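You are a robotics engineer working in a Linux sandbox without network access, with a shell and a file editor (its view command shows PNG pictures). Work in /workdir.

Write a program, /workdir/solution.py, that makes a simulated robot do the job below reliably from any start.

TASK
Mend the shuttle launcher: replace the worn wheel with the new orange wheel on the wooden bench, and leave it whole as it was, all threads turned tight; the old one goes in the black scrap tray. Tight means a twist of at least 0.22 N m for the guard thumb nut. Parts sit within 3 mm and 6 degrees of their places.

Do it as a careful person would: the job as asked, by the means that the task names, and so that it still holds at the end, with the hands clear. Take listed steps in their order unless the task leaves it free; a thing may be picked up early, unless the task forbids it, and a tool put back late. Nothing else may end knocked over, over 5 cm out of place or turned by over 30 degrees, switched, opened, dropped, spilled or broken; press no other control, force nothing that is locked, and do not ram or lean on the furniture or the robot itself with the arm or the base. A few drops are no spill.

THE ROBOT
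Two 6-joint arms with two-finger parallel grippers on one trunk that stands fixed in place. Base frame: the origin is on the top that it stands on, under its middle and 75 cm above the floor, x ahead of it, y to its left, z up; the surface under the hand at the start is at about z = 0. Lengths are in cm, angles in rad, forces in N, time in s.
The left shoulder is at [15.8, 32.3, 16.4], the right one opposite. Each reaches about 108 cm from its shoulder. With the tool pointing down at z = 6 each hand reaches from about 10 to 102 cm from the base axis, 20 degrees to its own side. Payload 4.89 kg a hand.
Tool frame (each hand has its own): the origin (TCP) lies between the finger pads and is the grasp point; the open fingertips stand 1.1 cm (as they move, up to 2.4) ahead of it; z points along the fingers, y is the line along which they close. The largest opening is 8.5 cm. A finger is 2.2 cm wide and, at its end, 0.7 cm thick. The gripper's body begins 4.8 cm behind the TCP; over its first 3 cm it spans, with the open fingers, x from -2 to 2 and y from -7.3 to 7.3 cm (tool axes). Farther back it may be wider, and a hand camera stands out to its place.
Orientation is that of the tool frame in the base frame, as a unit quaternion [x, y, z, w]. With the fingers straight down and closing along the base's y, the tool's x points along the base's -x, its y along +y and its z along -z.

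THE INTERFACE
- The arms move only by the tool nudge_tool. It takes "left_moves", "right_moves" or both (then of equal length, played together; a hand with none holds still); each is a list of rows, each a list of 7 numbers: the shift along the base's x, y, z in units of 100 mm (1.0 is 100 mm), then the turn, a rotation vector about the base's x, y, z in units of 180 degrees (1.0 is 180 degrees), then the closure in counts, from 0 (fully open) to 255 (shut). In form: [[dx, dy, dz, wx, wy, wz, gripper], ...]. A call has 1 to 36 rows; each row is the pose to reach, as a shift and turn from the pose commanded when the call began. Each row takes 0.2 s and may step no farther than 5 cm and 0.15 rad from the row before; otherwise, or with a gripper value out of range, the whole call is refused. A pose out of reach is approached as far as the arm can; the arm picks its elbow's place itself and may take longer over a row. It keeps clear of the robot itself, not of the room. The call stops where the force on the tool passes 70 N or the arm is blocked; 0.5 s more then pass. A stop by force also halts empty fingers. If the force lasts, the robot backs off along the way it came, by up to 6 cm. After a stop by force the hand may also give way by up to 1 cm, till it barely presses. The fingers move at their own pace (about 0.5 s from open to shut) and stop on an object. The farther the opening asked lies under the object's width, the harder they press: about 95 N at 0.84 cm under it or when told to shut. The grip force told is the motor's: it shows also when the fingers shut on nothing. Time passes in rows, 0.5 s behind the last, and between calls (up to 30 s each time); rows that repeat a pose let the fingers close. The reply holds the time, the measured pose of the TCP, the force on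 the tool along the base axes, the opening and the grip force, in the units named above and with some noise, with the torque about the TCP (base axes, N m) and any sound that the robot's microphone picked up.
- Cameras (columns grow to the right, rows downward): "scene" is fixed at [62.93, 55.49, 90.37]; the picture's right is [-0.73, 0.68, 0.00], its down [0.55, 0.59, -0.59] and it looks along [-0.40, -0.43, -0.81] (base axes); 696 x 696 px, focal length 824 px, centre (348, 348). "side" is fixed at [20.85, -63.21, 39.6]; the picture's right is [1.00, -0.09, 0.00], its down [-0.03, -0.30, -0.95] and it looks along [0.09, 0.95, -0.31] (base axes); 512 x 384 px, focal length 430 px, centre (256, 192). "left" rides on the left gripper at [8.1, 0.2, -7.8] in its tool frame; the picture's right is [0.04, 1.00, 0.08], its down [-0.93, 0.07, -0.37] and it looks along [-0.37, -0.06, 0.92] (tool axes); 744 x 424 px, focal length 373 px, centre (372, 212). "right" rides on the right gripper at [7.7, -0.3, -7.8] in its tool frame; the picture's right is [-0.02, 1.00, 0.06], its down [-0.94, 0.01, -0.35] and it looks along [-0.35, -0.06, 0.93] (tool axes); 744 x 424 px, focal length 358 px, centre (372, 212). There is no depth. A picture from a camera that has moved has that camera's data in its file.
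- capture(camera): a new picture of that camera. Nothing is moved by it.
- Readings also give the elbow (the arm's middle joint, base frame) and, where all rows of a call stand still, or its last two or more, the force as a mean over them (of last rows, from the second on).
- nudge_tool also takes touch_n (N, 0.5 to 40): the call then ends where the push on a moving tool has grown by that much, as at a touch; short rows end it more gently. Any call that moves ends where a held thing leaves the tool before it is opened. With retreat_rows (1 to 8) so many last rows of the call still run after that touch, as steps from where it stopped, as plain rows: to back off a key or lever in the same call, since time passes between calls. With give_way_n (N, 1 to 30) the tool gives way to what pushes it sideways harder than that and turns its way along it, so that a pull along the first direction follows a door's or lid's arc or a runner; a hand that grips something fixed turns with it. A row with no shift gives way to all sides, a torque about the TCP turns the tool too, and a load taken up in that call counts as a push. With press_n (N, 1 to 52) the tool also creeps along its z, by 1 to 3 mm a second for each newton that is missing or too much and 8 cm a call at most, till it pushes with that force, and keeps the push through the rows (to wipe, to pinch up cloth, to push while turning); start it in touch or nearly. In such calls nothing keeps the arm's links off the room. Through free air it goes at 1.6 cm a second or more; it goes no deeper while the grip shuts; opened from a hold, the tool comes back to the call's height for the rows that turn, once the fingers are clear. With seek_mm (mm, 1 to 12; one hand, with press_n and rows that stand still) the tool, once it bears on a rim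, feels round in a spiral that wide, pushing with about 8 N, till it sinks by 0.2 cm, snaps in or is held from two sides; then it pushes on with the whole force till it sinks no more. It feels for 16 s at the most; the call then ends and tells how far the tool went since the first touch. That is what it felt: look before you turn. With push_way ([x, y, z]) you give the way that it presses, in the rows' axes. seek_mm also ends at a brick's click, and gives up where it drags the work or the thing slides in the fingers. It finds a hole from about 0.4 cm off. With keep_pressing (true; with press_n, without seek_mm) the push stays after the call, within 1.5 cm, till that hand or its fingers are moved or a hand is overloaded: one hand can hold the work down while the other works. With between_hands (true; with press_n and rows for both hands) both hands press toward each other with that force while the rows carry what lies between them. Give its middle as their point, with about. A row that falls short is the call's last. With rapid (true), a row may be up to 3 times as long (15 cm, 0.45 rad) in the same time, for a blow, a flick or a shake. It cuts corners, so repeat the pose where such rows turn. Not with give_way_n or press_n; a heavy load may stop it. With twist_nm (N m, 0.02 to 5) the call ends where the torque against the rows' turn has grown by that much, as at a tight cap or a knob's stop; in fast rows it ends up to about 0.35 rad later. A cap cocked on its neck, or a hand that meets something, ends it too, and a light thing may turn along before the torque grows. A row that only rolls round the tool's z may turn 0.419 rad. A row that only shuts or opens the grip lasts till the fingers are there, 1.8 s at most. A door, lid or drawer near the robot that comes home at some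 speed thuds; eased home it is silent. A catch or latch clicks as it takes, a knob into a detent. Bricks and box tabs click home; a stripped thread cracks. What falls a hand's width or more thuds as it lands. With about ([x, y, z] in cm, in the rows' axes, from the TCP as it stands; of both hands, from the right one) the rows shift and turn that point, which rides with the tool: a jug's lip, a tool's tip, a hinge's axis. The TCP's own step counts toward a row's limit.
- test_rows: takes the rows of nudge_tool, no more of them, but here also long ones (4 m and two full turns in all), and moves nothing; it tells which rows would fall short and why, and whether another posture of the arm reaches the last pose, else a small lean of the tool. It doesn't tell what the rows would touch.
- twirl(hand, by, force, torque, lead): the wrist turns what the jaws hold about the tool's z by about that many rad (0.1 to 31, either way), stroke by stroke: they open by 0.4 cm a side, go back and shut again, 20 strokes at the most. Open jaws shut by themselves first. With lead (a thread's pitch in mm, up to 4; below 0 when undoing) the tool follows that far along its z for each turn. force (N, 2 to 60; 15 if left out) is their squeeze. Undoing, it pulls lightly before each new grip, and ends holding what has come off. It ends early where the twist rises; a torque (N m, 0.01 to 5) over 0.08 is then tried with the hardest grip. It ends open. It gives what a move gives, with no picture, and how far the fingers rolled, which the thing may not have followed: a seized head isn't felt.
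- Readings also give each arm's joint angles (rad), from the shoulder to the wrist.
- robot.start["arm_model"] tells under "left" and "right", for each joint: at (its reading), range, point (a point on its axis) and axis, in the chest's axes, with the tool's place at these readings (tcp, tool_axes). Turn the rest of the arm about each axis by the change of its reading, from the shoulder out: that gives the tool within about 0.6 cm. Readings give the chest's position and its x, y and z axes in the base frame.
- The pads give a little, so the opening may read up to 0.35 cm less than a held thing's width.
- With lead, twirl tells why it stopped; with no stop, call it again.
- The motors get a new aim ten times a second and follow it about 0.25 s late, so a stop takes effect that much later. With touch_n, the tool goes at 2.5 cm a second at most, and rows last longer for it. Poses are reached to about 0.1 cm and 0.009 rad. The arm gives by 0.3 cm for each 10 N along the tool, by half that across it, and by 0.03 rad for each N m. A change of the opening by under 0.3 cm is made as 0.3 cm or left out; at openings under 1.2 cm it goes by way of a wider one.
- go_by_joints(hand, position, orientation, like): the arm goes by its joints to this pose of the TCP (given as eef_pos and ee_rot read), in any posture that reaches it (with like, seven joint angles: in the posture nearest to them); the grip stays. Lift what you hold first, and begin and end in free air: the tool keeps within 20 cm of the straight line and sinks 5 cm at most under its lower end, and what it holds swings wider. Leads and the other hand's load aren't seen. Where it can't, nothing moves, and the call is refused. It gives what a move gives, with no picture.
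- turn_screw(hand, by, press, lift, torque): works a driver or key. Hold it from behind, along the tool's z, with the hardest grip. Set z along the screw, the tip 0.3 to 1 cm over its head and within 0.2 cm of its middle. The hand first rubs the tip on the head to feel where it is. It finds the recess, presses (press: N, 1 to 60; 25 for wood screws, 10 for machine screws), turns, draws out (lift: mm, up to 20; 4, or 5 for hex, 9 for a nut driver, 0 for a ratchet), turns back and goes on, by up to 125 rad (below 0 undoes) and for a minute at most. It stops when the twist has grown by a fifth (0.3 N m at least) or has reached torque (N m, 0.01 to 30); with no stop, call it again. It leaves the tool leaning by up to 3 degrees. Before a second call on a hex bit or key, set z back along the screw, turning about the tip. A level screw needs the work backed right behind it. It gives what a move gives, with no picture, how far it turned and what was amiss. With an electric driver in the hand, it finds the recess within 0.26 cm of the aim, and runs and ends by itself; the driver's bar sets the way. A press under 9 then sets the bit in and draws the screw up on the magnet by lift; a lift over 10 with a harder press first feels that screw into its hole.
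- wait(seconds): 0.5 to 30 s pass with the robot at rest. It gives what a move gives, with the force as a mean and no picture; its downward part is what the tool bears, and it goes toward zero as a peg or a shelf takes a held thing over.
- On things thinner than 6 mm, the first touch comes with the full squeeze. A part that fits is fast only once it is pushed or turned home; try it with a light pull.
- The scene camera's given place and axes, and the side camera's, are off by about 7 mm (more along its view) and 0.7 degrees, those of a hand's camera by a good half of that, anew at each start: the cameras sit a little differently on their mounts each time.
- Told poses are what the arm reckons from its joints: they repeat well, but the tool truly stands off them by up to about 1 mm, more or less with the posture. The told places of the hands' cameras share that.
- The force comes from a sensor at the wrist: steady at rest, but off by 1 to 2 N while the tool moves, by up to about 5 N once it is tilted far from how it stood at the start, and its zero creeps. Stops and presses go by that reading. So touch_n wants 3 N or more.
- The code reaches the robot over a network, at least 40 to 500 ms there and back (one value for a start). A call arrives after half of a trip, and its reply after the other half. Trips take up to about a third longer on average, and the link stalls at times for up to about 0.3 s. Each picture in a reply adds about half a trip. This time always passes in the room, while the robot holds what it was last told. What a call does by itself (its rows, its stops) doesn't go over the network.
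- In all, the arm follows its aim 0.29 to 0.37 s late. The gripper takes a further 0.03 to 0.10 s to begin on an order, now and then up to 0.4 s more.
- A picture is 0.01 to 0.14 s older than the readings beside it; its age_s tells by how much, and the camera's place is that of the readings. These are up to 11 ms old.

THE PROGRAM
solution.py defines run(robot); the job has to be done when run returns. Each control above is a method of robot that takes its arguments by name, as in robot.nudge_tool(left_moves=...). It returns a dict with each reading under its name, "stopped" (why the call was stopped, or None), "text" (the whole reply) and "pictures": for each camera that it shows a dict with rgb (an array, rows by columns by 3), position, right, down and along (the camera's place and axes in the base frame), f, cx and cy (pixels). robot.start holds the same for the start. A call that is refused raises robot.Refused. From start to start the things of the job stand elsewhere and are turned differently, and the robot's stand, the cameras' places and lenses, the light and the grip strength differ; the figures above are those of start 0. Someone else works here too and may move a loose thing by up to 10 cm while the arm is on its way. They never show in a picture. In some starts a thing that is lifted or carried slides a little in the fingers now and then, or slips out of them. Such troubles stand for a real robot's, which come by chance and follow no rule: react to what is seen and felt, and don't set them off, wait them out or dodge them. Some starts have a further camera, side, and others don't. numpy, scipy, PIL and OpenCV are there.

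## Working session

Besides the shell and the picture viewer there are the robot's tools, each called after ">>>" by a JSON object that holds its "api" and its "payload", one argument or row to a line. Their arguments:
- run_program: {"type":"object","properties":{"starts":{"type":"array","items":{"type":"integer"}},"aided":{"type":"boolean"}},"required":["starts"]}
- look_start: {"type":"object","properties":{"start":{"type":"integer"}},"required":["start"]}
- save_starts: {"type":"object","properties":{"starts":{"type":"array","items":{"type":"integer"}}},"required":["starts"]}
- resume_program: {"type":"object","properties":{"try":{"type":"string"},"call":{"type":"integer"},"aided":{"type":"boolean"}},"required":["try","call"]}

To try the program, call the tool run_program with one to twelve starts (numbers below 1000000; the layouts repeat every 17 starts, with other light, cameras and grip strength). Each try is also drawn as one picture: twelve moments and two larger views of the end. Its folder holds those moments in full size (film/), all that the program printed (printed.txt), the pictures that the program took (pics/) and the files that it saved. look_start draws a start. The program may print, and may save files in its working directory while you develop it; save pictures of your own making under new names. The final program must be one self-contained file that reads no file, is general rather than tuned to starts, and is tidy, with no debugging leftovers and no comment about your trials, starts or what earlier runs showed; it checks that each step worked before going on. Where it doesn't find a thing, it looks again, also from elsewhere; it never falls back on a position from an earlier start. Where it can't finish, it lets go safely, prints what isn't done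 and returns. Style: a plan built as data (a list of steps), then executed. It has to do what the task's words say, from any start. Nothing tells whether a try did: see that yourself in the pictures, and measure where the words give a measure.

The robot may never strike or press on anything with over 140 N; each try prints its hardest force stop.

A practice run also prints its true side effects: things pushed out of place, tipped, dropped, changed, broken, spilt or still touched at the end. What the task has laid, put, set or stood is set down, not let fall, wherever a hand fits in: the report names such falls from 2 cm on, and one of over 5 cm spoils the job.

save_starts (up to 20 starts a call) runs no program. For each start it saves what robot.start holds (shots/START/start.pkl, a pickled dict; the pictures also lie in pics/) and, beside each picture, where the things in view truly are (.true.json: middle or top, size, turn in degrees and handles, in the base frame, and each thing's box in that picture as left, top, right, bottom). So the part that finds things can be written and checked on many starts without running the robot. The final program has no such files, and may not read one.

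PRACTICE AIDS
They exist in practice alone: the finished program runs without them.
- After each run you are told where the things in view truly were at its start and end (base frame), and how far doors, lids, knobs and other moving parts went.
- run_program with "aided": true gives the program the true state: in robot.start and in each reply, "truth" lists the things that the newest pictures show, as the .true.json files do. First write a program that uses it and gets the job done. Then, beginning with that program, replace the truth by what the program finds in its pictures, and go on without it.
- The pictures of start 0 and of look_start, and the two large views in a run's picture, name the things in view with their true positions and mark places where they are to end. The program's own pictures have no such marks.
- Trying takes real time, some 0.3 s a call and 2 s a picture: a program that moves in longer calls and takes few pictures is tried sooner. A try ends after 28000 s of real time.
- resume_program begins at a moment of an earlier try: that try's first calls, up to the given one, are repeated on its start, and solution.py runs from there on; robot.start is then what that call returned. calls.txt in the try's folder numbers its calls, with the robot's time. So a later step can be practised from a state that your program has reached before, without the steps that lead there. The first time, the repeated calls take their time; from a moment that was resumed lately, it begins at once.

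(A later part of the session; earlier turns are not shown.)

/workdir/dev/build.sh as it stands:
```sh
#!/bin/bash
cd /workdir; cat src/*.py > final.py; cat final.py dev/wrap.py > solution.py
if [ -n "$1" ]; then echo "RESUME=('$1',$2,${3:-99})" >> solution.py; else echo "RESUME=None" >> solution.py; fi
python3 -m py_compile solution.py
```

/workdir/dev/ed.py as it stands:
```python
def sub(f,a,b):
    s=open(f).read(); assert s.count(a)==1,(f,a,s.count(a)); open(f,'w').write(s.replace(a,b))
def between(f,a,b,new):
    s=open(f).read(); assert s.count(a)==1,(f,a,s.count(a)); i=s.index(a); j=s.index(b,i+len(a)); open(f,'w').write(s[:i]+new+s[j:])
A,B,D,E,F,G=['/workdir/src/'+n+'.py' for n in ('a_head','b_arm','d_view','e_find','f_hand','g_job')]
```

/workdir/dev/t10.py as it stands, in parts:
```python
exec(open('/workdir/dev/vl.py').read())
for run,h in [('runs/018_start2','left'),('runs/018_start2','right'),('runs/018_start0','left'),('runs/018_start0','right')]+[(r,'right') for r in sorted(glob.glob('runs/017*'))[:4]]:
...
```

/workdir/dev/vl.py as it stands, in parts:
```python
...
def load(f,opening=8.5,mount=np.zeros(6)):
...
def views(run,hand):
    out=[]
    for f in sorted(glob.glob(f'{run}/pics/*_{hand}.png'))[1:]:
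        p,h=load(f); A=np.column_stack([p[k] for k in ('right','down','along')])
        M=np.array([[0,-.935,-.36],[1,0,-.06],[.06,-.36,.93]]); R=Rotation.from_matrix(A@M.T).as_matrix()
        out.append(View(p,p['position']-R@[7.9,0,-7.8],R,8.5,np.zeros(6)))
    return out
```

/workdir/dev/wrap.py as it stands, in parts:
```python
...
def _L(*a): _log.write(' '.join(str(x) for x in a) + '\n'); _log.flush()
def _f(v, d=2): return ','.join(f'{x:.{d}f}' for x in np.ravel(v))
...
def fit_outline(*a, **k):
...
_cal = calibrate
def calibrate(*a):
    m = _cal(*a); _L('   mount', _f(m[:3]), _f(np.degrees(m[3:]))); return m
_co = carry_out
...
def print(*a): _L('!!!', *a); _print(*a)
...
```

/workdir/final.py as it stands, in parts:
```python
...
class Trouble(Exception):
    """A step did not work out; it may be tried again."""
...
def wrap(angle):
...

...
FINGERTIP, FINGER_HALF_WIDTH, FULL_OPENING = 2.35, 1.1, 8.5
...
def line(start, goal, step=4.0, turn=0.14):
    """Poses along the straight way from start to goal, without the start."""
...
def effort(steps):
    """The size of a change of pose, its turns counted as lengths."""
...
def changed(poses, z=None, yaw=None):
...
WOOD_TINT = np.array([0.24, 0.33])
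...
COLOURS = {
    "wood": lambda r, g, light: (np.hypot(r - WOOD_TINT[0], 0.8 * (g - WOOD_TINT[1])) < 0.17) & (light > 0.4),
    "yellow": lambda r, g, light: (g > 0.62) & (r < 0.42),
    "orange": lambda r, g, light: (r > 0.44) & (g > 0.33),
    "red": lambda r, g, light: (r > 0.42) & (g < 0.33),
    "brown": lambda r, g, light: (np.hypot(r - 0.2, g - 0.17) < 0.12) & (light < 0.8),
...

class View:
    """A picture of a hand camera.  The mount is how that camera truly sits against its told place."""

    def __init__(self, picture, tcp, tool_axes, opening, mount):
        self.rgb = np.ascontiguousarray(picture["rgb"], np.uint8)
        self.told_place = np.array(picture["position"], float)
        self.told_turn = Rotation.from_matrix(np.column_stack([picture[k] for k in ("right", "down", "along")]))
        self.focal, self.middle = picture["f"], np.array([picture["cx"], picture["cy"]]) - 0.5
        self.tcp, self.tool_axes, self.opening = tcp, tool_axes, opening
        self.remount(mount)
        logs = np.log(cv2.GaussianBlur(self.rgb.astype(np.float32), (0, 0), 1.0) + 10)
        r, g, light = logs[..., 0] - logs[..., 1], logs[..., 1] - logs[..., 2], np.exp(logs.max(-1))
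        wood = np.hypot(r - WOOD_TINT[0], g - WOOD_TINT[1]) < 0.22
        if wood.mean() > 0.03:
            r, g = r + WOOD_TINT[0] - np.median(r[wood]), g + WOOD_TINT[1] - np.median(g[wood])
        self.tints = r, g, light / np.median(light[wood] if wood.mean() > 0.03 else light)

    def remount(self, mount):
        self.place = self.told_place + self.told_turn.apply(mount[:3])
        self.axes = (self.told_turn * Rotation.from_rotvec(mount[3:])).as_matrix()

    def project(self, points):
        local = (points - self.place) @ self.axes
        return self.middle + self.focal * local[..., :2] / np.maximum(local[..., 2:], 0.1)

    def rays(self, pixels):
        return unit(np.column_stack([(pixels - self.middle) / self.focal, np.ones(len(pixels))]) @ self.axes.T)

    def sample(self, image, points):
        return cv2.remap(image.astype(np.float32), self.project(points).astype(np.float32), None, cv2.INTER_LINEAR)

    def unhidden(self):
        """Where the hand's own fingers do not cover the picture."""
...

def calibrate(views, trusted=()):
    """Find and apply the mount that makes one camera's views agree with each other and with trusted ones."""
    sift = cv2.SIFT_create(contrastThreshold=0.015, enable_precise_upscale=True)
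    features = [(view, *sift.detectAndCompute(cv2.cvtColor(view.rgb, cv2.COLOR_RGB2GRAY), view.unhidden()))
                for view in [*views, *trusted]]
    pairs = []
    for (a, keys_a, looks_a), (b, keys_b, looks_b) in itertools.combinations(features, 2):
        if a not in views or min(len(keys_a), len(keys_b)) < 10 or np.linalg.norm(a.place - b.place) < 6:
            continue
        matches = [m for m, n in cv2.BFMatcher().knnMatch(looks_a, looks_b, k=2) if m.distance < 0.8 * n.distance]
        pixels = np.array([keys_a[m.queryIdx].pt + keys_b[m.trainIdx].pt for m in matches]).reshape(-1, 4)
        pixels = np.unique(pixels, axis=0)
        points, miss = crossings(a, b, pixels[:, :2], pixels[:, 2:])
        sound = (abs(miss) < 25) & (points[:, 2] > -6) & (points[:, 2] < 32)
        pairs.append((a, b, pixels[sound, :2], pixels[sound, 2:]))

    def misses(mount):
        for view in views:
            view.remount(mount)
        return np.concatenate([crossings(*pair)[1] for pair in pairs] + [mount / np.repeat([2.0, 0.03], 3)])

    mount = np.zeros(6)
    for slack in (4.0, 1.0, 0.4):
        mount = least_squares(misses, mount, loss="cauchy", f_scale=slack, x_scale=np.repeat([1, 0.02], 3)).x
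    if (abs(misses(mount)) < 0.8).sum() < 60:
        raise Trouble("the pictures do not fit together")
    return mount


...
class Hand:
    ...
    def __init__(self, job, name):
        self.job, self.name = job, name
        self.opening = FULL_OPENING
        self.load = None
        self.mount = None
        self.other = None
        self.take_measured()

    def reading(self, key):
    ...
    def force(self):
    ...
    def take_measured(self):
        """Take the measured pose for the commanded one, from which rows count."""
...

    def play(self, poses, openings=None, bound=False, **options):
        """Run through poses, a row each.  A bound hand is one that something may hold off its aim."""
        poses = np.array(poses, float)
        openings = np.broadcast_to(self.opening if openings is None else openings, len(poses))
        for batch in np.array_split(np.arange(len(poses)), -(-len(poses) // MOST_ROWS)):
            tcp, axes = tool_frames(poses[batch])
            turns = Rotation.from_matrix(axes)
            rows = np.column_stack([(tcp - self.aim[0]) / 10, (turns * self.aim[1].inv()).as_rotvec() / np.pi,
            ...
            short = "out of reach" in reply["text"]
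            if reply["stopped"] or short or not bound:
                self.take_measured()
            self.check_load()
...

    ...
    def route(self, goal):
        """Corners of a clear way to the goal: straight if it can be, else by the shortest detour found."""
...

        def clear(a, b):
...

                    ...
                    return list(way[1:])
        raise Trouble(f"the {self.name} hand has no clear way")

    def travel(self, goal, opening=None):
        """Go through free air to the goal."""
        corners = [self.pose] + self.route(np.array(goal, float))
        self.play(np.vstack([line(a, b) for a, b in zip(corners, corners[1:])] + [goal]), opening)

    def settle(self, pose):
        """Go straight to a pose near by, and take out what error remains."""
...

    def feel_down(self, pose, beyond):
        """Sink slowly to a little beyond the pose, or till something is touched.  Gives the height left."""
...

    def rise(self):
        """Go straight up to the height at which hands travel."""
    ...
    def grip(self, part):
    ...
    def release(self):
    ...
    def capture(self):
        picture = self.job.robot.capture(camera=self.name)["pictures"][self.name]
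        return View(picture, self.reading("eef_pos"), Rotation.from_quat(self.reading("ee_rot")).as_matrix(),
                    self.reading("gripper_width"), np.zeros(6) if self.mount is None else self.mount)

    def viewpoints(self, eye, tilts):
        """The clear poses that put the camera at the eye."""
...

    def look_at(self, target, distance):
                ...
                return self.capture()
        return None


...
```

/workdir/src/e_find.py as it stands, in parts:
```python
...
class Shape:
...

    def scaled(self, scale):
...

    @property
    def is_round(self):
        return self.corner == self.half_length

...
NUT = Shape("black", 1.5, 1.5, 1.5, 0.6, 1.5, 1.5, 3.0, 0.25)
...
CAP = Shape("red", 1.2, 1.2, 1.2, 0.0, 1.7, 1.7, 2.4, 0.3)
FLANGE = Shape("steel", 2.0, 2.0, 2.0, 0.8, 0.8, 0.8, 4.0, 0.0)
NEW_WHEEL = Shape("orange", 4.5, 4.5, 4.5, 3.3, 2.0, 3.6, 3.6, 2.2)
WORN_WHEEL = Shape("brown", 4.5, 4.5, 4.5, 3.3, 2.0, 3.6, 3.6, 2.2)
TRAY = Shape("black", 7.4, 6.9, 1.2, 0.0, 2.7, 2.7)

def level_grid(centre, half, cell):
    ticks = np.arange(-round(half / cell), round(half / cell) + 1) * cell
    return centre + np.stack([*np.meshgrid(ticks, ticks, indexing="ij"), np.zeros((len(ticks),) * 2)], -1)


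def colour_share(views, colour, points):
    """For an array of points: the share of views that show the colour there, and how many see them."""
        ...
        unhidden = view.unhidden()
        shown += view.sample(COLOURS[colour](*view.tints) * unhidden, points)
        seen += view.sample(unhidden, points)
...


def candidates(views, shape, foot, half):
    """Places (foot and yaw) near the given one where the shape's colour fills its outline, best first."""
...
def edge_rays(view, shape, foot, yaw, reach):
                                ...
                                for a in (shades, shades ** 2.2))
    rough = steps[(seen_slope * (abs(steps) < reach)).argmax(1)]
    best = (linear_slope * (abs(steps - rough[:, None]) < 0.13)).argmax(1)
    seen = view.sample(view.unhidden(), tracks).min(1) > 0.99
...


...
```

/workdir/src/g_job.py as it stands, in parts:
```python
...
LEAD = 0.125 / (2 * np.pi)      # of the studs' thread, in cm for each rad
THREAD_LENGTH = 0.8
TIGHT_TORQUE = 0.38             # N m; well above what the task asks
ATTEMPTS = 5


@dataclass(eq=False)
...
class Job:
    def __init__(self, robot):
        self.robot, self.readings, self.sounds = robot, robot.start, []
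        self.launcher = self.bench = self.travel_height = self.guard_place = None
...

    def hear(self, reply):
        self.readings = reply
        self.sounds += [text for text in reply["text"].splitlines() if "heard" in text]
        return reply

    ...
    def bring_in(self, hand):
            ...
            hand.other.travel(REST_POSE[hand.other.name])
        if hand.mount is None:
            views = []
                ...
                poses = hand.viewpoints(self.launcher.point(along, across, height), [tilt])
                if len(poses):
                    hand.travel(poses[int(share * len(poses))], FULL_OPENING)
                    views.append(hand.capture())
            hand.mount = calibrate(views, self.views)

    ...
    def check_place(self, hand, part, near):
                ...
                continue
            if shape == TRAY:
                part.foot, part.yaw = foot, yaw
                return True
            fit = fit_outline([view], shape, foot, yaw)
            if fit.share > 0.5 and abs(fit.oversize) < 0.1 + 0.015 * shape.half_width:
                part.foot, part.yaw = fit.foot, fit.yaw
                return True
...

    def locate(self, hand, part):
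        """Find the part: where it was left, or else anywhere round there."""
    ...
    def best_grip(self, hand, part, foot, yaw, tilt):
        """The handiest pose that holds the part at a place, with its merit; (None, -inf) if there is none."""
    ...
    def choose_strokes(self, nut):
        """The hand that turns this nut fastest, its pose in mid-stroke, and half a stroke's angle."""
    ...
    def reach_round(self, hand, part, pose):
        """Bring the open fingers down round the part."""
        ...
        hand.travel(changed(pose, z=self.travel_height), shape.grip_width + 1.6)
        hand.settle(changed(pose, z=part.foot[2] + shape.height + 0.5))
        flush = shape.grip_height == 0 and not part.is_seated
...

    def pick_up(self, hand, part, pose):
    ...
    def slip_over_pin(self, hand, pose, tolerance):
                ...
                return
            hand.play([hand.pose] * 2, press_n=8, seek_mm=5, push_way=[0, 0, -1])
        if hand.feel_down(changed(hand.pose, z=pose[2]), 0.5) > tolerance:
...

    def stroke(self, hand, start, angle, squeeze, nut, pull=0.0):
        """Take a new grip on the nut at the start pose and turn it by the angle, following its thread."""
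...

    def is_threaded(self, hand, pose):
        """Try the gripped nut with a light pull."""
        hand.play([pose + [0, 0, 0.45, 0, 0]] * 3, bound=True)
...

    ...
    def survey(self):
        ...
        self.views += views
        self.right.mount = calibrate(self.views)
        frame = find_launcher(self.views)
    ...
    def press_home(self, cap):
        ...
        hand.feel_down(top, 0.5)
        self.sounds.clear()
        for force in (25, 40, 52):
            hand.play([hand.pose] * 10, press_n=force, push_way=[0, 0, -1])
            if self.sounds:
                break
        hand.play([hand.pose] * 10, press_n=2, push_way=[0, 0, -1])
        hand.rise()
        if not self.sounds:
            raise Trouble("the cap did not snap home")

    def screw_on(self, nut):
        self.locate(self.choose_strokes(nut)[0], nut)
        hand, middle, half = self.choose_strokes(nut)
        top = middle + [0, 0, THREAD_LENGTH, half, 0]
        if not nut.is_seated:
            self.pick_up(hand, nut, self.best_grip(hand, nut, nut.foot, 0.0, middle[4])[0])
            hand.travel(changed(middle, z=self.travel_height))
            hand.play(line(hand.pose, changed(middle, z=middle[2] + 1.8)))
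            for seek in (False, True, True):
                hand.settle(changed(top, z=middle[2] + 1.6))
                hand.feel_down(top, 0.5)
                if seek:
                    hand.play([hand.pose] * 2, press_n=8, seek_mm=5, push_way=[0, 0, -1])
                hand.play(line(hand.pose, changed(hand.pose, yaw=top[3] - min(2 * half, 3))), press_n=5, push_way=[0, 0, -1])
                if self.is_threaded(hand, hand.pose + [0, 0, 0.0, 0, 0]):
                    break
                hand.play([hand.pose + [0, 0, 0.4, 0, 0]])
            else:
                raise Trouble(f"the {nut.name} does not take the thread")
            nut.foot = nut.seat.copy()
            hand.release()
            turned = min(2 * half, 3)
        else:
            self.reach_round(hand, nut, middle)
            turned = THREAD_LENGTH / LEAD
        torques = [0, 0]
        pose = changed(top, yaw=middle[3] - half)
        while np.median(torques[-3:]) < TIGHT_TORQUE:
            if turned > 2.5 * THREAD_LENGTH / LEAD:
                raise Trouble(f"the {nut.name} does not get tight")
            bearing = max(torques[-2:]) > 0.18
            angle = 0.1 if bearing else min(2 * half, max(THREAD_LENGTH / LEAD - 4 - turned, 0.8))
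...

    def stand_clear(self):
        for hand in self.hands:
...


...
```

```bash
cd /workdir && python3 - <<'P'
import sys; sys.path.insert(0,'dev')
from ed import *
between(D,'class View:','    def project(','''class View:
    """A picture of a hand camera, and where the hand stood."""

    def __init__(self, picture, tcp, tool_axes, opening):
        self.rgb = np.ascontiguousarray(picture["rgb"], np.uint8)
        self.told_place = np.array(picture["position"], float)
        self.told_turn = Rotation.from_matrix(np.column_stack([picture[k] for k in ("right", "down", "along")]))
        self.focal, self.middle = picture["f"], np.array([picture["cx"], picture["cy"]]) - 0.5
        self.tcp, self.tool_axes, self.opening = tcp, tool_axes, opening
        shades = cv2.GaussianBlur(self.rgb.astype(np.float32), (0, 0), 1.0) + 10
        self.tints, self.light = -np.diff(np.log(shades)), shades.max(-1)
        self.correct(np.zeros(6), np.zeros(2))

    def correct(self, mount, cast):
        """Allow for how the camera truly sits against its told place, and for its colour cast."""
        self.place = self.told_place + self.told_turn.apply(mount[:3])
        self.axes = (self.told_turn * Rotation.from_rotvec(mount[3:])).as_matrix()
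        self.cast = cast

    def shows(self, colour):
        r, g = np.moveaxis(self.tints - self.cast, -1, 0)
        wood = COLOURS["wood"](r, g, 1)
        return COLOURS[colour](r, g, self.light / np.median(self.light[wood] if wood.mean() > 0.03 else self.light))

''')
sub(D,'''def calibrate(views, trusted=()):
    """Find and apply the mount that makes one camera's views agree with each other and with trusted ones."""
''','''def colour_cast(views):
    """How far the commonest warm tint in front of the robot lies off that of wood."""
    bench = level_grid(np.array([28.0, 18.0, 0.0]), 28, 0.5)
    tints = np.vstack([view.sample(view.tints, bench).reshape(-1, 2) for view in views])
    counts, *edges = np.histogram2d(*tints.T, bins=50, range=[(0.08, 0.5), (0.1, 0.7)])
    peak = np.unravel_index(ndimage.gaussian_filter(counts, 2).argmax(), counts.shape)
    return np.array([ticks[k:k + 2].mean() for ticks, k in zip(edges, peak)]) - WOOD_TINT


def calibrate(views, trusted=()):
    """Correct one camera's views so that they agree with each other and with trusted ones.  Gives mount and cast."""
    cast = colour_cast(views)
''')
sub(D,"view.remount(mount)","view.correct(mount, cast)")
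sub(D,"    return mount\n","    return mount, cast\n")
between(E,"def level_grid(","def colour_share","")
open(A,'a').write('''def level_grid(centre, half, cell):
    ticks = np.arange(-round(half / cell), round(half / cell) + 1) * cell
    return centre + np.stack([*np.meshgrid(ticks, ticks, indexing="ij"), np.zeros((len(ticks),) * 2)], -1)


''')
sub(E,"COLOURS[colour](*view.tints) * unhidden","view.shows(colour) * unhidden")
sub(E,"    rough = steps[(seen_slope * (abs(steps) < reach)).argmax(1)]\n",
"""    colour_ends = -ndimage.gaussian_filter1d(view.sample(view.shows(shape.colour), tracks), 6, axis=1, order=1)
    rough = steps[(seen_slope * (0.01 + colour_ends.clip(0)) * (abs(steps) < reach)).argmax(1)]
""")
sub(E,"< 0.13)).argmax(1)","< 0.09)).argmax(1)")
between(F,"        return View(picture","    def viewpoints",'''        view = View(picture, self.reading("eef_pos"), Rotation.from_quat(self.reading("ee_rot")).as_matrix(),
                    self.reading("gripper_width"))
        if self.calibration:
            view.correct(*self.calibration)
        return view

''')
sub(F,"self.mount = None","self.calibration = None")
sub(G,"if hand.mount is None:","if not hand.calibration:")
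sub(G,"hand.mount = calibrate","hand.calibration = calibrate")
sub(G,"self.right.mount = calibrate","self.right.calibration = calibrate")
sub('dev/wrap.py',"m = _cal(*a); _L('   mount', _f(m[:3]), _f(np.degrees(m[3:]))); return m","m, c = _cal(*a); _L('   mount', _f(m, 5), 'cast', _f(c, 3)); return m, c")
sub('dev/vl.py',",8.5,np.zeros(6)))",",8.5))")
open('dev/vl.py','a').write('''
import re
def runviews(run):
    """call number -> lazily loaded, corrected View"""
    log=open(run+'/log.txt').read(); fs=[f for f in sorted(glob.glob(run+'/pics/*.png'),key=lambda f:int(f.split('/')[-1].split('_')[0])) if '/000_' not in f]
    calls=[int(c) for c in re.findall(r'^(\\d+) capture',log,re.M)]; fs=dict(zip(calls,fs[len(fs)-len(calls):]))
    cal={h:[np.array(x.split(','),float) for x in m] for h,m in zip(('right','left'),re.findall(r'mount (\\S+) cast (\\S+)',log))}
    def get(c,raw=False):
        p,h=load(fs[c]); A=np.column_stack([p[k] for k in ('right','down','along')])
        M=np.array([[0,-.935,-.36],[1,0,-.06],[.06,-.36,.93]]); R=Rotation.from_matrix(A@M.T).as_matrix()
        v=View(p,p['position']-R@[7.9,0,-7.8],R,8.5)
        if not raw:
            if h not in cal: cal[h]=calibrate([get(k,True) for k in calls if h in fs[k]][:9 if h=='right' else 5],[get(k) for k in calls[:9]] if h=='left' else [])
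            v.correct(*cal[h])
        return v
    return get
''')
P
cat > dev/t11.py <<'E'
exec(open('/workdir/dev/vl.py').read())
g0=runviews('runs/018_start0'); g2=runviews('runs/018_start2')
for g,c,sh,s,foot in [(g0,131,CAP,1.022,(27.88,17.8,7.83)),(g0,314,CAP,1.022,(12.5,18,.06)),(g0,22,NUT,1.022,(27.14,-1.8,10.95)),(g0,381,NUT,1.022,(33.5,-15,.06)),(g0,272,WORN_WHEEL,1.022,(26.2,37.1,.46)),(g0,278,NEW_WHEEL,1.022,(21.5,-10.5,.06)),(g0,296,FLANGE,1.022,(14,25.5,.06)),(g0,255,TRAY,1,(26,37,.06)),(g2,175,CAP,.953,(26.1,30.3,7.18)),(g2,200,CAP,.953,(3.3,4.8,-.07)),(g2,225,TRAY,1,(21,62,-.07))]:
    v=g(c); sh=sh.scaled(s); f,y,sc=candidates([v],sh,np.array(foot),3)[0]; F=fit_outline([v],sh,f,y); print(c,sh.colour,f,round(sc,2),F.foot,round(F.share,2),round(F.oversize,2),v.cast)
E
python3 dev/t11.py;  sed -n '/=== press home/,/=== screw on left/p' runs/018_start0/log.txt | cut -c1-200
```

```text
131 red [27.88 17.8   7.83] 0.93 [27.89 17.81  7.83] 1.0 -0.02 [ 0.05 -0.02]
314 red [12.5  18.12  0.06] 0.94 [12.45 18.09  0.06] 0.94 -0.03 [ 0.05 -0.02]
22 black [27.14 -1.93 10.95] 0.86 [27.14 -1.81 10.95] 0.94 -0.02 [ 0.05 -0.02]
381 black [ 33.5  -15.     0.06] 0.95 [ 33.47 -14.99   0.06] 1.0 0.0 [ 0.05 -0.02]
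272 brown [26.2  37.1   0.46] 0.85 [26.08 37.12  0.46] 0.85 -0.1 [ 0.05 -0.02]
278 orange [ 21.5  -10.5    0.06] 0.83 [ 21.51 -10.47   0.06] 1.0 -0.04 [ 0.05 -0.02]
296 steel [14.   25.5   0.06] 0.92 [14.02 25.54  0.06] 1.0 -0.05 [ 0.05 -0.02]
255 black [26.   37.3   0.06] 0.84 [26.08 37.01  0.06] 0.7 0.05 [ 0.05 -0.02]
175 red [26.1  30.3   7.18] 0.96 [26.14 30.25  7.18] 1.0 -0.01 [0.   0.05]
200 red [ 3.42  4.8  -0.07] 0.89 [ 3.32  4.79 -0.07] 0.75 -0.02 [0.   0.05]
225 black [19.5  62.3  -0.07] 0.75 [19.65 62.32 -0.07] 0.84 -0.31 [0.1 0.2]
=== press home cap after call 350 real 549 cpu 20
351 t=603 R travel<press_home n=2  p=27.88,17.78,17.06 a=-19.7,0.0 F=0.4,-0.2,-0.2 Tz=0.0 w=0.0/72  
352 t=604 R settle<press_home n=3  p=27.93,17.83,10.39 a=-20.3,-0.0 F=0.3,0.1,-0.2 Tz=0.01 w=0.0/72  
353 t=605 R settle<press_home n=1  p=27.93,17.83,10.42 a=-20.1,0.0 F=0.3,0.3,0.0 Tz=0.01 w=0.0/72  
354 t=606 R settle<press_home n=1  p=27.95,17.70,10.33 a=-19.7,0.0 F=0.8,0.3,-0.1 Tz=0.0 w=0.0/73  
355 t=606 R settle<press_home n=1  p=27.86,17.77,10.31 a=-20.3,0.0 F=0.8,-0.1,0.1 Tz=-0.01 w=0.0/73  
356 t=608 R feel_down<press_home n=7 touch_n=4 p=27.88,17.83,9.73 a=-20.3,0.0 F=0.5,-0.1,1.2 Tz=0.03 w=0.0/85  stopped in row 6: TOUCH
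357 t=611 R press_home n=10 press_n=25 p=27.88,17.84,9.69 a=-20.3,0.1 F=-2.7,-5.1,22.2 Tz=0.04 w=0.0/84  
358 t=613 R press_home n=10 press_n=40 p=27.91,17.84,9.66 a=-20.3,0.2 F=-5.6,-7.8,39.3 Tz=0.04 w=0.0/85  
359 t=616 R press_home n=10 press_n=52 p=27.89,17.87,9.57 a=-19.7,0.2 F=-8.4,-11.0,51.5 Tz=-0.04 w=0.0/85  heard: snap
360 t=619 R press_home n=10 press_n=2 p=27.90,17.83,9.61 a=-19.7,0.2 F=-0.8,-0.4,4.6 Tz=0.0 w=0.0/72  
361 t=620 R rise<press_home n=4  p=27.87,17.81,17.05 a=-19.7,0.0 F=0.8,0.3,-0.3 Tz=0.02 w=0.0/72  
=== fit guard after call 361 real 565 cpu 20
362 t=622 R travel<look_at<check_place n=7  p=44.90,3.81,25.06 a=-15.2,30.2 F=0.8,0.3,-0.6 Tz=0.08 w=8.51/0  
363 capture right capture<look_at<check_place<_cp2
   fit yellow 42.42,4.49,0.06 yaw 87.79 share 1.00 over -0.02
   SEEN guard 42.42,4.49,0.06 shift -0.08,-0.01 [guard off -0.02,0.01,-0.09 yaw -92.0 tilt 0]
364 t=626 R travel<reach_round<pick_up n=12  p=42.42,4.57,17.09 a=-92.3,-0.5 F=0.4,0.1,0.0 Tz=0.03 w=3.23/0  
365 t=628 R settle<reach_round<pick_up n=6  p=42.36,4.47,3.39 a=-92.1,0.4 F=-0.1,0.2,0.3 Tz=0.03 w=3.23/0  
366 t=629 R settle<reach_round<pick_up n=1  p=42.46,4.50,3.42 a=-92.1,-0.3 F=0.3,0.1,0.3 Tz=0.0 w=3.23/0  
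367 t=630 R settle<reach_round<pick_up n=1  p=42.44,4.45,3.44 a=-92.1,0.1 F=0.4,0.3,0.1 Tz=0.02 w=3.23/0  
368 t=631 R settle<reach_round<pick_up n=1  p=42.44,4.44,3.43 a=-92.6,-0.0 F=0.4,-0.1,0.3 Tz=0.03 w=3.23/0  
369 t=634 R feel_down<reach_round<pick_up n=12 touch_n=4 p=42.43,4.56,1.08 a=-92.1,0.1 F=0.5,-0.1,0.4 Tz=0.01 w=3.23/0  
370 t=635 R grip<pick_up<fit n=1  p=42.41,4.55,1.10 a=-92.3,0.0 F=0.5,0.0,0.1 Tz=0.01 w=1.65/95  
371 t=637 R rise<pick_up<fit n=9  p=42.37,4.55,17.13 a=-92.1,0.1 F=0.5,0.1,-2.0 Tz=0.0 w=1.65/95 [guard off -0.07,-0.05,0.01 yaw -92.0 tilt 0] 
372 t=639 R travel<slip_over_pin<fit n=6  p=27.72,11.99,17.07 a=-92.1,0.1 F=0.6,0.3,-1.4 Tz=0.0 w=1.65/94 [guard off -0.02,-0.09,-0.03 yaw -92.0 tilt 0] 
373 t=640 R settle<slip_over_pin<fit n=2  p=27.68,11.89,13.77 a=-92.1,-0.3 F=0.3,-0.5,-1.5 Tz=0.01 w=1.65/95 [guard off -0.08,-0.09,-0.03 yaw -92.0 tilt 0] 
374 t=641 R settle<slip_over_pin<fit n=1  p=27.69,12.07,13.74 a=-92.1,0.6 F=0.3,-0.1,-2.2 Tz=0.0 w=1.65/94 [guard off -0.09,-0.07,0.00 yaw -92.0 tilt 0] 
375 t=642 R settle<slip_over_pin<fit n=1  p=27.60,11.95,13.70 a=-92.1,-0.3 F=0.3,0.0,-1.4 Tz=0.01 w=1.65/94 [guard off 0.00,-0.05,-0.06 yaw -92.0 tilt 0] 
376 t=643 R settle<slip_over_pin<fit n=1  p=27.68,11.89,13.75 a=-92.8,-0.3 F=0.0,-0.1,-1.5 Tz=0.0 w=1.65/95 [guard off 0.02,-0.09,-0.01 yaw -93.0 tilt 0] 
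377 t=646 R feel_down<slip_over_pin<fit n=16 touch_n=4 p=27.70,11.97,11.28 a=-92.6,0.0 F=-0.1,0.1,-1.6 Tz=0.03 w=1.65/94 [guard off 0.00,-0.07,-0.04 yaw -93.0 tilt 0] stopped in row 16: TOUCH
378 t=647 R release<fit n=1  p=27.70,11.97,11.28 a=-92.6,0.0 F=-0.0,0.3,-0.3 Tz=0.03 w=3.04/0  
379 t=649 R rise<fit n=3  p=27.67,11.94,17.12 a=-92.6,0.1 F=0.3,-0.1,-0.3 Tz=-0.01 w=3.04/0  
=== screw on right nut after call 379 real 584 cpu 21
380 t=652 R travel<look_at<check_place n=9  p=32.85,-17.36,17.02 a=-104.9,30.1 F=-0.1,0.3,-1.3 Tz=0.01 w=8.51/0  
381 capture right capture<look_at<check_place<_cp2
   fit black 33.47,-14.99,0.06 yaw 0.00 share 1.00 over 0.00
   SEEN right nut 33.47,-14.99,0.06 shift -0.03,0.01 [right nut off -0.07,-0.01,-0.02 yaw 14.0 tilt 0]
382 t=656 R travel<reach_round<pick_up n=14  p=33.52,-15.01,17.08 a=-10.1,-0.3 F=0.8,-0.5,0.0 Tz=0.02 w=4.64/0  
383 t=658 R settle<reach_round<pick_up n=6  p=33.51,-14.97,2.08 a=-10.1,-0.1 F=0.6,-0.2,0.3 Tz=0.01 w=4.64/0  
384 t=658 R settle<reach_round<pick_up n=1  p=33.50,-14.97,2.09 a=-9.6,0.4 F=0.7,0.3,0.1 Tz=0.01 w=4.64/0  
385 t=659 R settle<reach_round<pick_up n=1  p=33.44,-15.04,2.11 a=-10.2,-0.1 F=0.2,-0.2,0.2 Tz=0.02 w=4.64/0  
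386 t=660 R settle<reach_round<pick_up n=1  p=33.43,-14.90,2.10 a=-10.1,-0.1 F=0.6,-0.2,0.0 Tz=0.01 w=4.64/0  
387 t=663 R feel_down<reach_round<pick_up n=9 touch_n=4 p=33.47,-15.04,0.30 a=-9.6,0.0 F=0.4,0.2,0.5 Tz=0.03 w=4.64/0  
388 t=664 R grip<pick_up<screw_on n=1  p=33.46,-15.04,0.31 a=-9.6,-0.0 F=1.0,0.1,0.4 Tz=0.02 w=3.04/95  
389 t=667 R rise<pick_up<screw_on n=9  p=33.43,-15.03,17.09 a=-9.6,-0.0 F=0.4,-0.4,-0.5 Tz=0.01 w=3.04/94 [right nut off -0.03,-0.07,-0.10 yaw 14.0 tilt 1] 
390 t=669 R travel<screw_on n=8  p=27.18,-1.83,17.04 a=45.0,0.0 F=0.5,-0.2,-0.4 Tz=0.0 w=3.04/95 [right nut off 0.02,0.03,-0.05 yaw 68.0 tilt 0] 
391 t=670 R screw_on n=2  p=27.13,-1.75,13.05 a=44.9,-0.0 F=0.3,0.0,0.0 Tz=0.01 w=3.04/95 [right nut off -0.03,-0.05,-0.06 yaw 68.0 tilt 0] 
392 t=675 R settle<screw_on n=22  p=27.12,-1.85,12.82 a=214.8,0.3 F=0.5,0.4,0.3 Tz=0.0 w=3.04/95 [right nut off -0.02,-0.05,-0.04 yaw -122.0 tilt 0] 
393 t=676 R settle<screw_on n=1  p=27.14,-1.84,12.83 a=214.8,-0.2 F=0.3,0.1,-0.4 Tz=0.0 w=3.04/94 [right nut off -0.04,-0.06,-0.04 yaw -122.0 tilt 1] 
394 t=677 R settle<screw_on n=1  p=27.21,-1.79,12.80 a=215.3,-0.1 F=0.7,0.2,-0.1 Tz=0.02 w=3.04/95 [right nut off -0.01,-0.01,-0.11 yaw -122.0 tilt 0] 
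395 t=678 R settle<screw_on n=1  p=27.09,-1.85,12.78 a=214.8,0.2 F=0.6,0.2,0.1 Tz=0.02 w=3.04/95 [right nut off -0.09,-0.05,-0.09 yaw -122.0 tilt 1] 
396 t=679 R feel_down<screw_on n=7 touch_n=4 p=27.14,-1.79,12.05 a=215.3,-0.2 F=0.7,-0.1,0.6 Tz=0.02 w=3.04/95 [right nut off -0.04,-0.01,-0.06 yaw -122.0 tilt 0] stopped in row 6: TOUCH
397 t=684 R screw_on n=22 press_n=5 p=27.14,-1.80,11.99 a=43.1,-0.1 F=0.3,-0.4,3.3 Tz=0.04 w=3.04/94 [right nut off -0.04,-0.00,-0.10 yaw 66.0 tilt 0] 
398 t=686 R is_threaded<screw_on n=3  p=27.13,-1.80,11.99 a=43.1,-0.1 F=2.6,0.8,-7.5 Tz=0.04 w=3.04/94 [right nut off -0.03,-0.00,-0.10 yaw 66.0 tilt 0] 
399 t=686 R is_threaded<screw_on n=1  p=27.13,-1.80,11.99 a=43.2,-0.3 F=0.5,-3.1,2.9 Tz=0.03 w=3.04/95 [right nut off -0.03,-0.00,-0.10 yaw 66.0 tilt 0] 
400 t=687 R release<screw_on n=1  p=27.12,-1.81,11.88 a=43.2,-0.3 F=0.4,-0.3,0.5 Tz=0.02 w=4.49/0  
401 t=690 R stroke<screw_on n=10  p=27.15,-1.76,11.94 a=214.8,0.1 F=0.7,0.0,0.2 Tz=0.01 w=4.07/0  
402 t=694 R stroke<screw_on n=19  p=27.16,-1.78,11.80 a=-125.3,0.4 F=2.1,3.4,-0.2 Tz=0.03 w=3.04/37  
403 t=699 R stroke<screw_on n=17  p=27.14,-1.80,11.78 a=215.0,0.1 F=0.3,0.2,0.3 Tz=0.02 w=4.05/0  
404 t=704 R stroke<screw_on n=19  p=27.13,-1.79,11.65 a=-125.0,0.1 F=0.8,0.2,0.2 Tz=0.03 w=2.99/34  
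405 t=709 R stroke<screw_on n=17  p=27.15,-1.86,11.79 a=215.2,-0.1 F=0.6,0.0,0.3 Tz=0.01 w=4.07/0  
406 t=714 R stroke<screw_on n=19  p=27.14,-1.80,11.60 a=-125.4,0.1 F=0.2,0.1,3.1 Tz=0.03 w=2.99/36  
407 t=718 R stroke<screw_on n=17  p=27.13,-1.78,11.51 a=214.9,-0.0 F=0.1,-0.1,0.0 Tz=0.02 w=4.07/0  
408 t=723 R stroke<screw_on n=19  p=27.14,-1.78,11.42 a=-125.2,0.1 F=0.8,0.3,0.3 Tz=0.01 w=3.04/37  
409 t=728 R stroke<screw_on n=17  p=27.20,-1.84,11.48 a=215.1,0.0 F=0.3,0.6,-0.2 Tz=0.01 w=4.11/0  
410 t=733 R stroke<screw_on n=19  p=27.15,-1.78,11.37 a=-125.0,0.2 F=1.0,-0.5,0.2 Tz=-0.03 w=2.99/35  
411 t=737 R stroke<screw_on n=17  p=27.08,-1.81,11.38 a=215.0,0.1 F=0.4,0.0,0.4 Tz=0.01 w=4.11/0  
412 t=740 R stroke<screw_on n=13  p=27.17,-1.76,11.33 a=12.1,-0.1 F=0.8,-0.3,0.4 Tz=0.03 w=2.99/35  
413 t=742 R screw_on n=8  p=27.17,-1.79,11.31 a=-34.1,-0.1 F=1.2,0.9,0.4 Tz=-0.01 w=2.99/36  
414 t=745 R screw_on n=8  p=27.15,-1.81,11.29 a=-79.9,-0.1 F=-0.1,-0.1,1.2 Tz=0.04 w=2.99/36  
415 t=747 R screw_on n=8  p=27.12,-1.80,11.28 a=-125.7,-0.1 F=1.3,0.3,0.0 Tz=-0.02 w=2.99/36  
416 t=751 R stroke<screw_on n=17  p=27.11,-1.77,11.25 a=214.9,-0.2 F=0.8,0.2,0.4 Tz=0.03 w=4.07/0  
417 t=753 R stroke<screw_on n=6  p=27.20,-1.80,11.21 a=169.9,0.1 F=1.1,-0.1,0.4 Tz=0.5 w=2.99/32  
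418 t=754 R screw_on n=3  p=27.20,-1.80,11.20 a=164.3,0.1 F=-0.2,-1.6,3.2 Tz=0.49 w=2.99/55  
419 t=756 R release<screw_on n=1  p=27.20,-1.80,11.20 a=163.1,0.1 F=0.8,-0.0,-0.0 Tz=0.02 w=4.36/0  
420 t=756 R screw_on n=1  p=27.20,-1.83,13.01 a=163.1,0.2 F=0.8,0.0,-0.3 Tz=-0.01 w=4.36/0  
421 t=760 R screw_on n=15  p=27.19,-1.83,13.00 a=45.1,-0.0 F=0.4,0.0,0.5 Tz=0.0 w=4.36/0  
422 t=761 R rise<screw_on n=3  p=27.18,-1.82,17.14 a=45.3,0.2 F=0.5,0.0,-0.3 Tz=0.0 w=4.36/0  
=== screw on left nut after call 422 real 679 cpu 23
```

```bash
cd /workdir && python3 - <<'P'
import sys; sys.path.insert(0,'dev')
from ed import *
sub(F,'''    def play(self''','''    def follow_measured(self):
        """Draw the commanded pose to the measured one, but for what is only the joints' friction."""
        shift = self.aim[0] - self.reading("eef_pos")
        turn = (self.aim[1] * Rotation.from_quat(self.reading("ee_rot")).inv()).as_rotvec()
        self.take_measured()
        self.aim = (self.aim[0] + 0.7 * shift * (abs(shift) < 0.15),
                    Rotation.from_rotvec(0.7 * turn * (abs(turn) < 0.015)) * self.aim[1])

    def play(self''')
sub(F,'''not bound:
                self.take_measured()''','''not bound:
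                self.follow_measured()''')
between(F,"    def settle(","    def feel_down",'''    def go_straight(self, pose):
        self.play([*line(self.pose, pose, 2.5), pose])

''')
between(F,"            if len(poses):\n                self.travel","        return None",'''            for pose in sorted(poses, key=lambda pose: effort(pose - self.pose))[:6:3]:
                if self.route(pose):
                    self.travel(pose, FULL_OPENING)
                    return self.capture()
''')
sub(F,'''        raise Trouble(f"the {self.name} hand has no clear way")
''','''        return []
''')
sub(F,'''self.route(np.array(goal, float))
''','''self.route(np.array(goal, float))
        if len(corners) == 1:
            raise Trouble(f"the {self.name} hand has no clear way")
''')
s=open(G).read().replace('hand.settle(','hand.go_straight('); open(G,'w').write(s)
sub(G,'''            if shape == TRAY:
                part.foot, part.yaw = foot, yaw
                return True
            fit = fit_outline([view], shape, foot, yaw)
            if fit.share > 0.5 and abs(fit.oversize) < 0.1 + 0.015 * shape.half_width:
''','''            fit = fit_outline([view], shape, foot, yaw)
            if fit.share > 0.35 if shape == TRAY else fit.share > 0.6 and abs(fit.oversize) < 0.1 + 0.025 * shape.half_width:
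''')
between(G,"        self.sounds.clear()\n","    def stand_clear",'''        for force in (25, 40, 52):
            if not self.heard("snap"):
                hand.play([hand.pose] * 10, press_n=force, push_way=DOWNWARD)
        if not self.heard("snap"):
            hand.play([hand.pose - [0, 0, 0.3, 0, 0]] * 5)
        hand.play([hand.pose] * 10, press_n=2, push_way=DOWNWARD)
        hand.rise()
        if not self.heard("snap"):
            self.reach_round(hand, cap, pose)
            hand.grip(cap)
            if not self.holds_fast(hand, pose):
                raise Trouble("the cap did not snap home")
            hand.release()
            hand.rise()

    def start_thread(self, hand, nut, middle, half):
        """Fetch the nut, and turn it on its stud till it stays there under a light pull."""
        top = middle + [0, 0, THREAD_LENGTH, half, 0]
        self.pick_up(hand, nut, self.best_grip(hand, nut, nut.foot, 0.0, middle[4])[0])
        hand.travel(changed(middle, z=self.travel_height))
        hand.go_straight(changed(middle, z=middle[2] + 2.2))
        for seek in (False, True, True):
            hand.go_straight(changed(top, z=middle[2] + 1.8))
            push = 5 + max(hand.force[2], 0)
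            hand.feel_down(top, 0.5)
            if seek:
                hand.play([hand.pose] * 2, press_n=push + 3, seek_mm=5, push_way=DOWNWARD)
            hand.play(line(hand.pose, changed(hand.pose, yaw=top[3] - min(2 * half, 3))), press_n=push, push_way=DOWNWARD)
            if self.holds_fast(hand, hand.pose):
                nut.foot = nut.seat.copy()
                hand.release()
                return
            hand.go_straight(changed(hand.pose, z=middle[2] + 1.8))
        raise Trouble(f"the {nut.name} does not take the thread")

    def screw_on(self, nut):
        self.locate(self.choose_strokes(nut)[0], nut)
        hand, middle, half = self.choose_strokes(nut)
        top = middle + [0, 0, THREAD_LENGTH, half, 0]
        if nut.is_seated:
            self.reach_round(hand, nut, middle)
            turned = THREAD_LENGTH / LEAD
        else:
            self.start_thread(hand, nut, middle, half)
            turned = min(2 * half, 3)
        yaws, idle_torques = middle[3] + half * np.linspace(-1, 1, 4), []
        for yaw in yaws:
            hand.roll_to(changed(hand.pose, yaw=yaw))
            idle_torques.append(hand.reading("wrist_torque")[2])
        torques = [0, 0]
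        pose = changed(top, yaw=middle[3] - half)
        while np.median(torques[-3:]) < TIGHT_TORQUE:
            if turned > 2.5 * THREAD_LENGTH / LEAD:
                raise Trouble(f"the {nut.name} does not get tight")
            bearing = max(torques[-2:]) > 0.18
            angle = 0.1 if bearing else min(2 * half, max(THREAD_LENGTH / LEAD - 4 - turned, 0.8))
            squeeze = 0.75 if bearing else 0.5
            if pose[3] - angle < middle[3] - half - 0.01:
                pose = self.stroke(hand, top - [0, 0, min(LEAD * turned, THREAD_LENGTH), 0, 0], -angle, squeeze, nut)
            else:
                end = pose - [0, 0, 0, angle, 0]
                hand.play([pose, *line(pose, end), end], nut.shape.grip_width - squeeze, bound=True)
                pose = end
            turned += angle
            torques.append(hand.reading("wrist_torque")[2] - np.interp(pose[3], yaws, idle_torques))
        hand.release()
        hand.go_straight(changed(hand.pose, z=middle[2] + 1.8))
        hand.roll_to(changed(hand.pose, yaw=middle[3]))
        hand.rise()

''')
between(G,"    def stroke(","    def is_threaded",'''    def stroke(self, hand, start, angle, squeeze, nut):
        """Take a new grip on the nut at the start pose and turn it by the angle, following its thread."""
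        end = start + [0, 0, LEAD * angle, angle, 0]
        hand.roll_to(start, nut.shape.grip_width + 1.0)
        hand.roll_to(end, nut.shape.grip_width - squeeze, bound=True)
        return end

''')
sub(F,"    def feel_down",'''    def roll_to(self, pose, opening=None, bound=False):
        """Set the fingers, then turn about the upright line between them."""
        start = changed(pose, z=self.pose[2], yaw=self.pose[3])
        self.play([start, *line(start, pose, turn=0.14 if abs(pose[4]) > 1e-6 else 0.4), pose], opening, bound)

    def feel_down''')
s=open(G).read().replace('is_threaded','holds_fast').replace('push_way=[0, 0, -1]','push_way=DOWNWARD').replace('ATTEMPTS = 5\n','ATTEMPTS = 5\nDOWNWARD = [0, 0, -1]\n').replace('Try the gripped nut','Try the gripped part')
s=s.replace("hand.roll_to(changed(hand.pose, yaw=yaw))","hand.roll_to(changed(top, yaw=yaw))").replace("hand.roll_to(changed(hand.pose, yaw=middle[3]))","hand.roll_to(changed(middle, z=middle[2] + 1.8))")
open(G,'w').write(s)
sub(G,'''    @property
    def guard_on''','''    def heard(self, sound):
        """Whether this was the last sound."""
        return sound in self.last_sound

    @property
    def guard_on''')
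sub(G,'''        self.sounds += [text for text in reply["text"].splitlines() if "heard" in text]
''','''        self.last_sound = reply["text"].partition("heard:")[2] or self.last_sound
''')
sub(G,"self.robot, self.readings, self.sounds = robot, robot.start, []",'self.robot, self.readings, self.last_sound = robot, robot.start, ""')
P
cat > dev/sum.py <<'E'
import sys,glob,re
for d in sorted(glob.glob(f'/workdir/runs/{sys.argv[1]}*'),key=lambda d:int(d.split('start')[1])):
    L=open(d+'/log.txt').read().split('\n'); print('#',d.split('/')[-1],'layout',int(d.split('start')[1])%17,L[-2][:40],'seeks',sum('seek_mm' in l for l in L),'notseen',sum('NOT SEEN' in l for l in L))
    for k,l in enumerate(L):
        if 'left the tool' in l or 'thud' in l or 'crack' in l or 'REFUSED' in l or 'blocked' in l or 'out of reach' in l or re.search(r'  SEEN .* shift (-?[1-9]|\S+,-?[1-9])',l) and 'tray' not in l: print('   ',re.sub(r' F=.*? w=',' w=',l)[:220])
E
dev/build.sh
```

```text
(no output)
```

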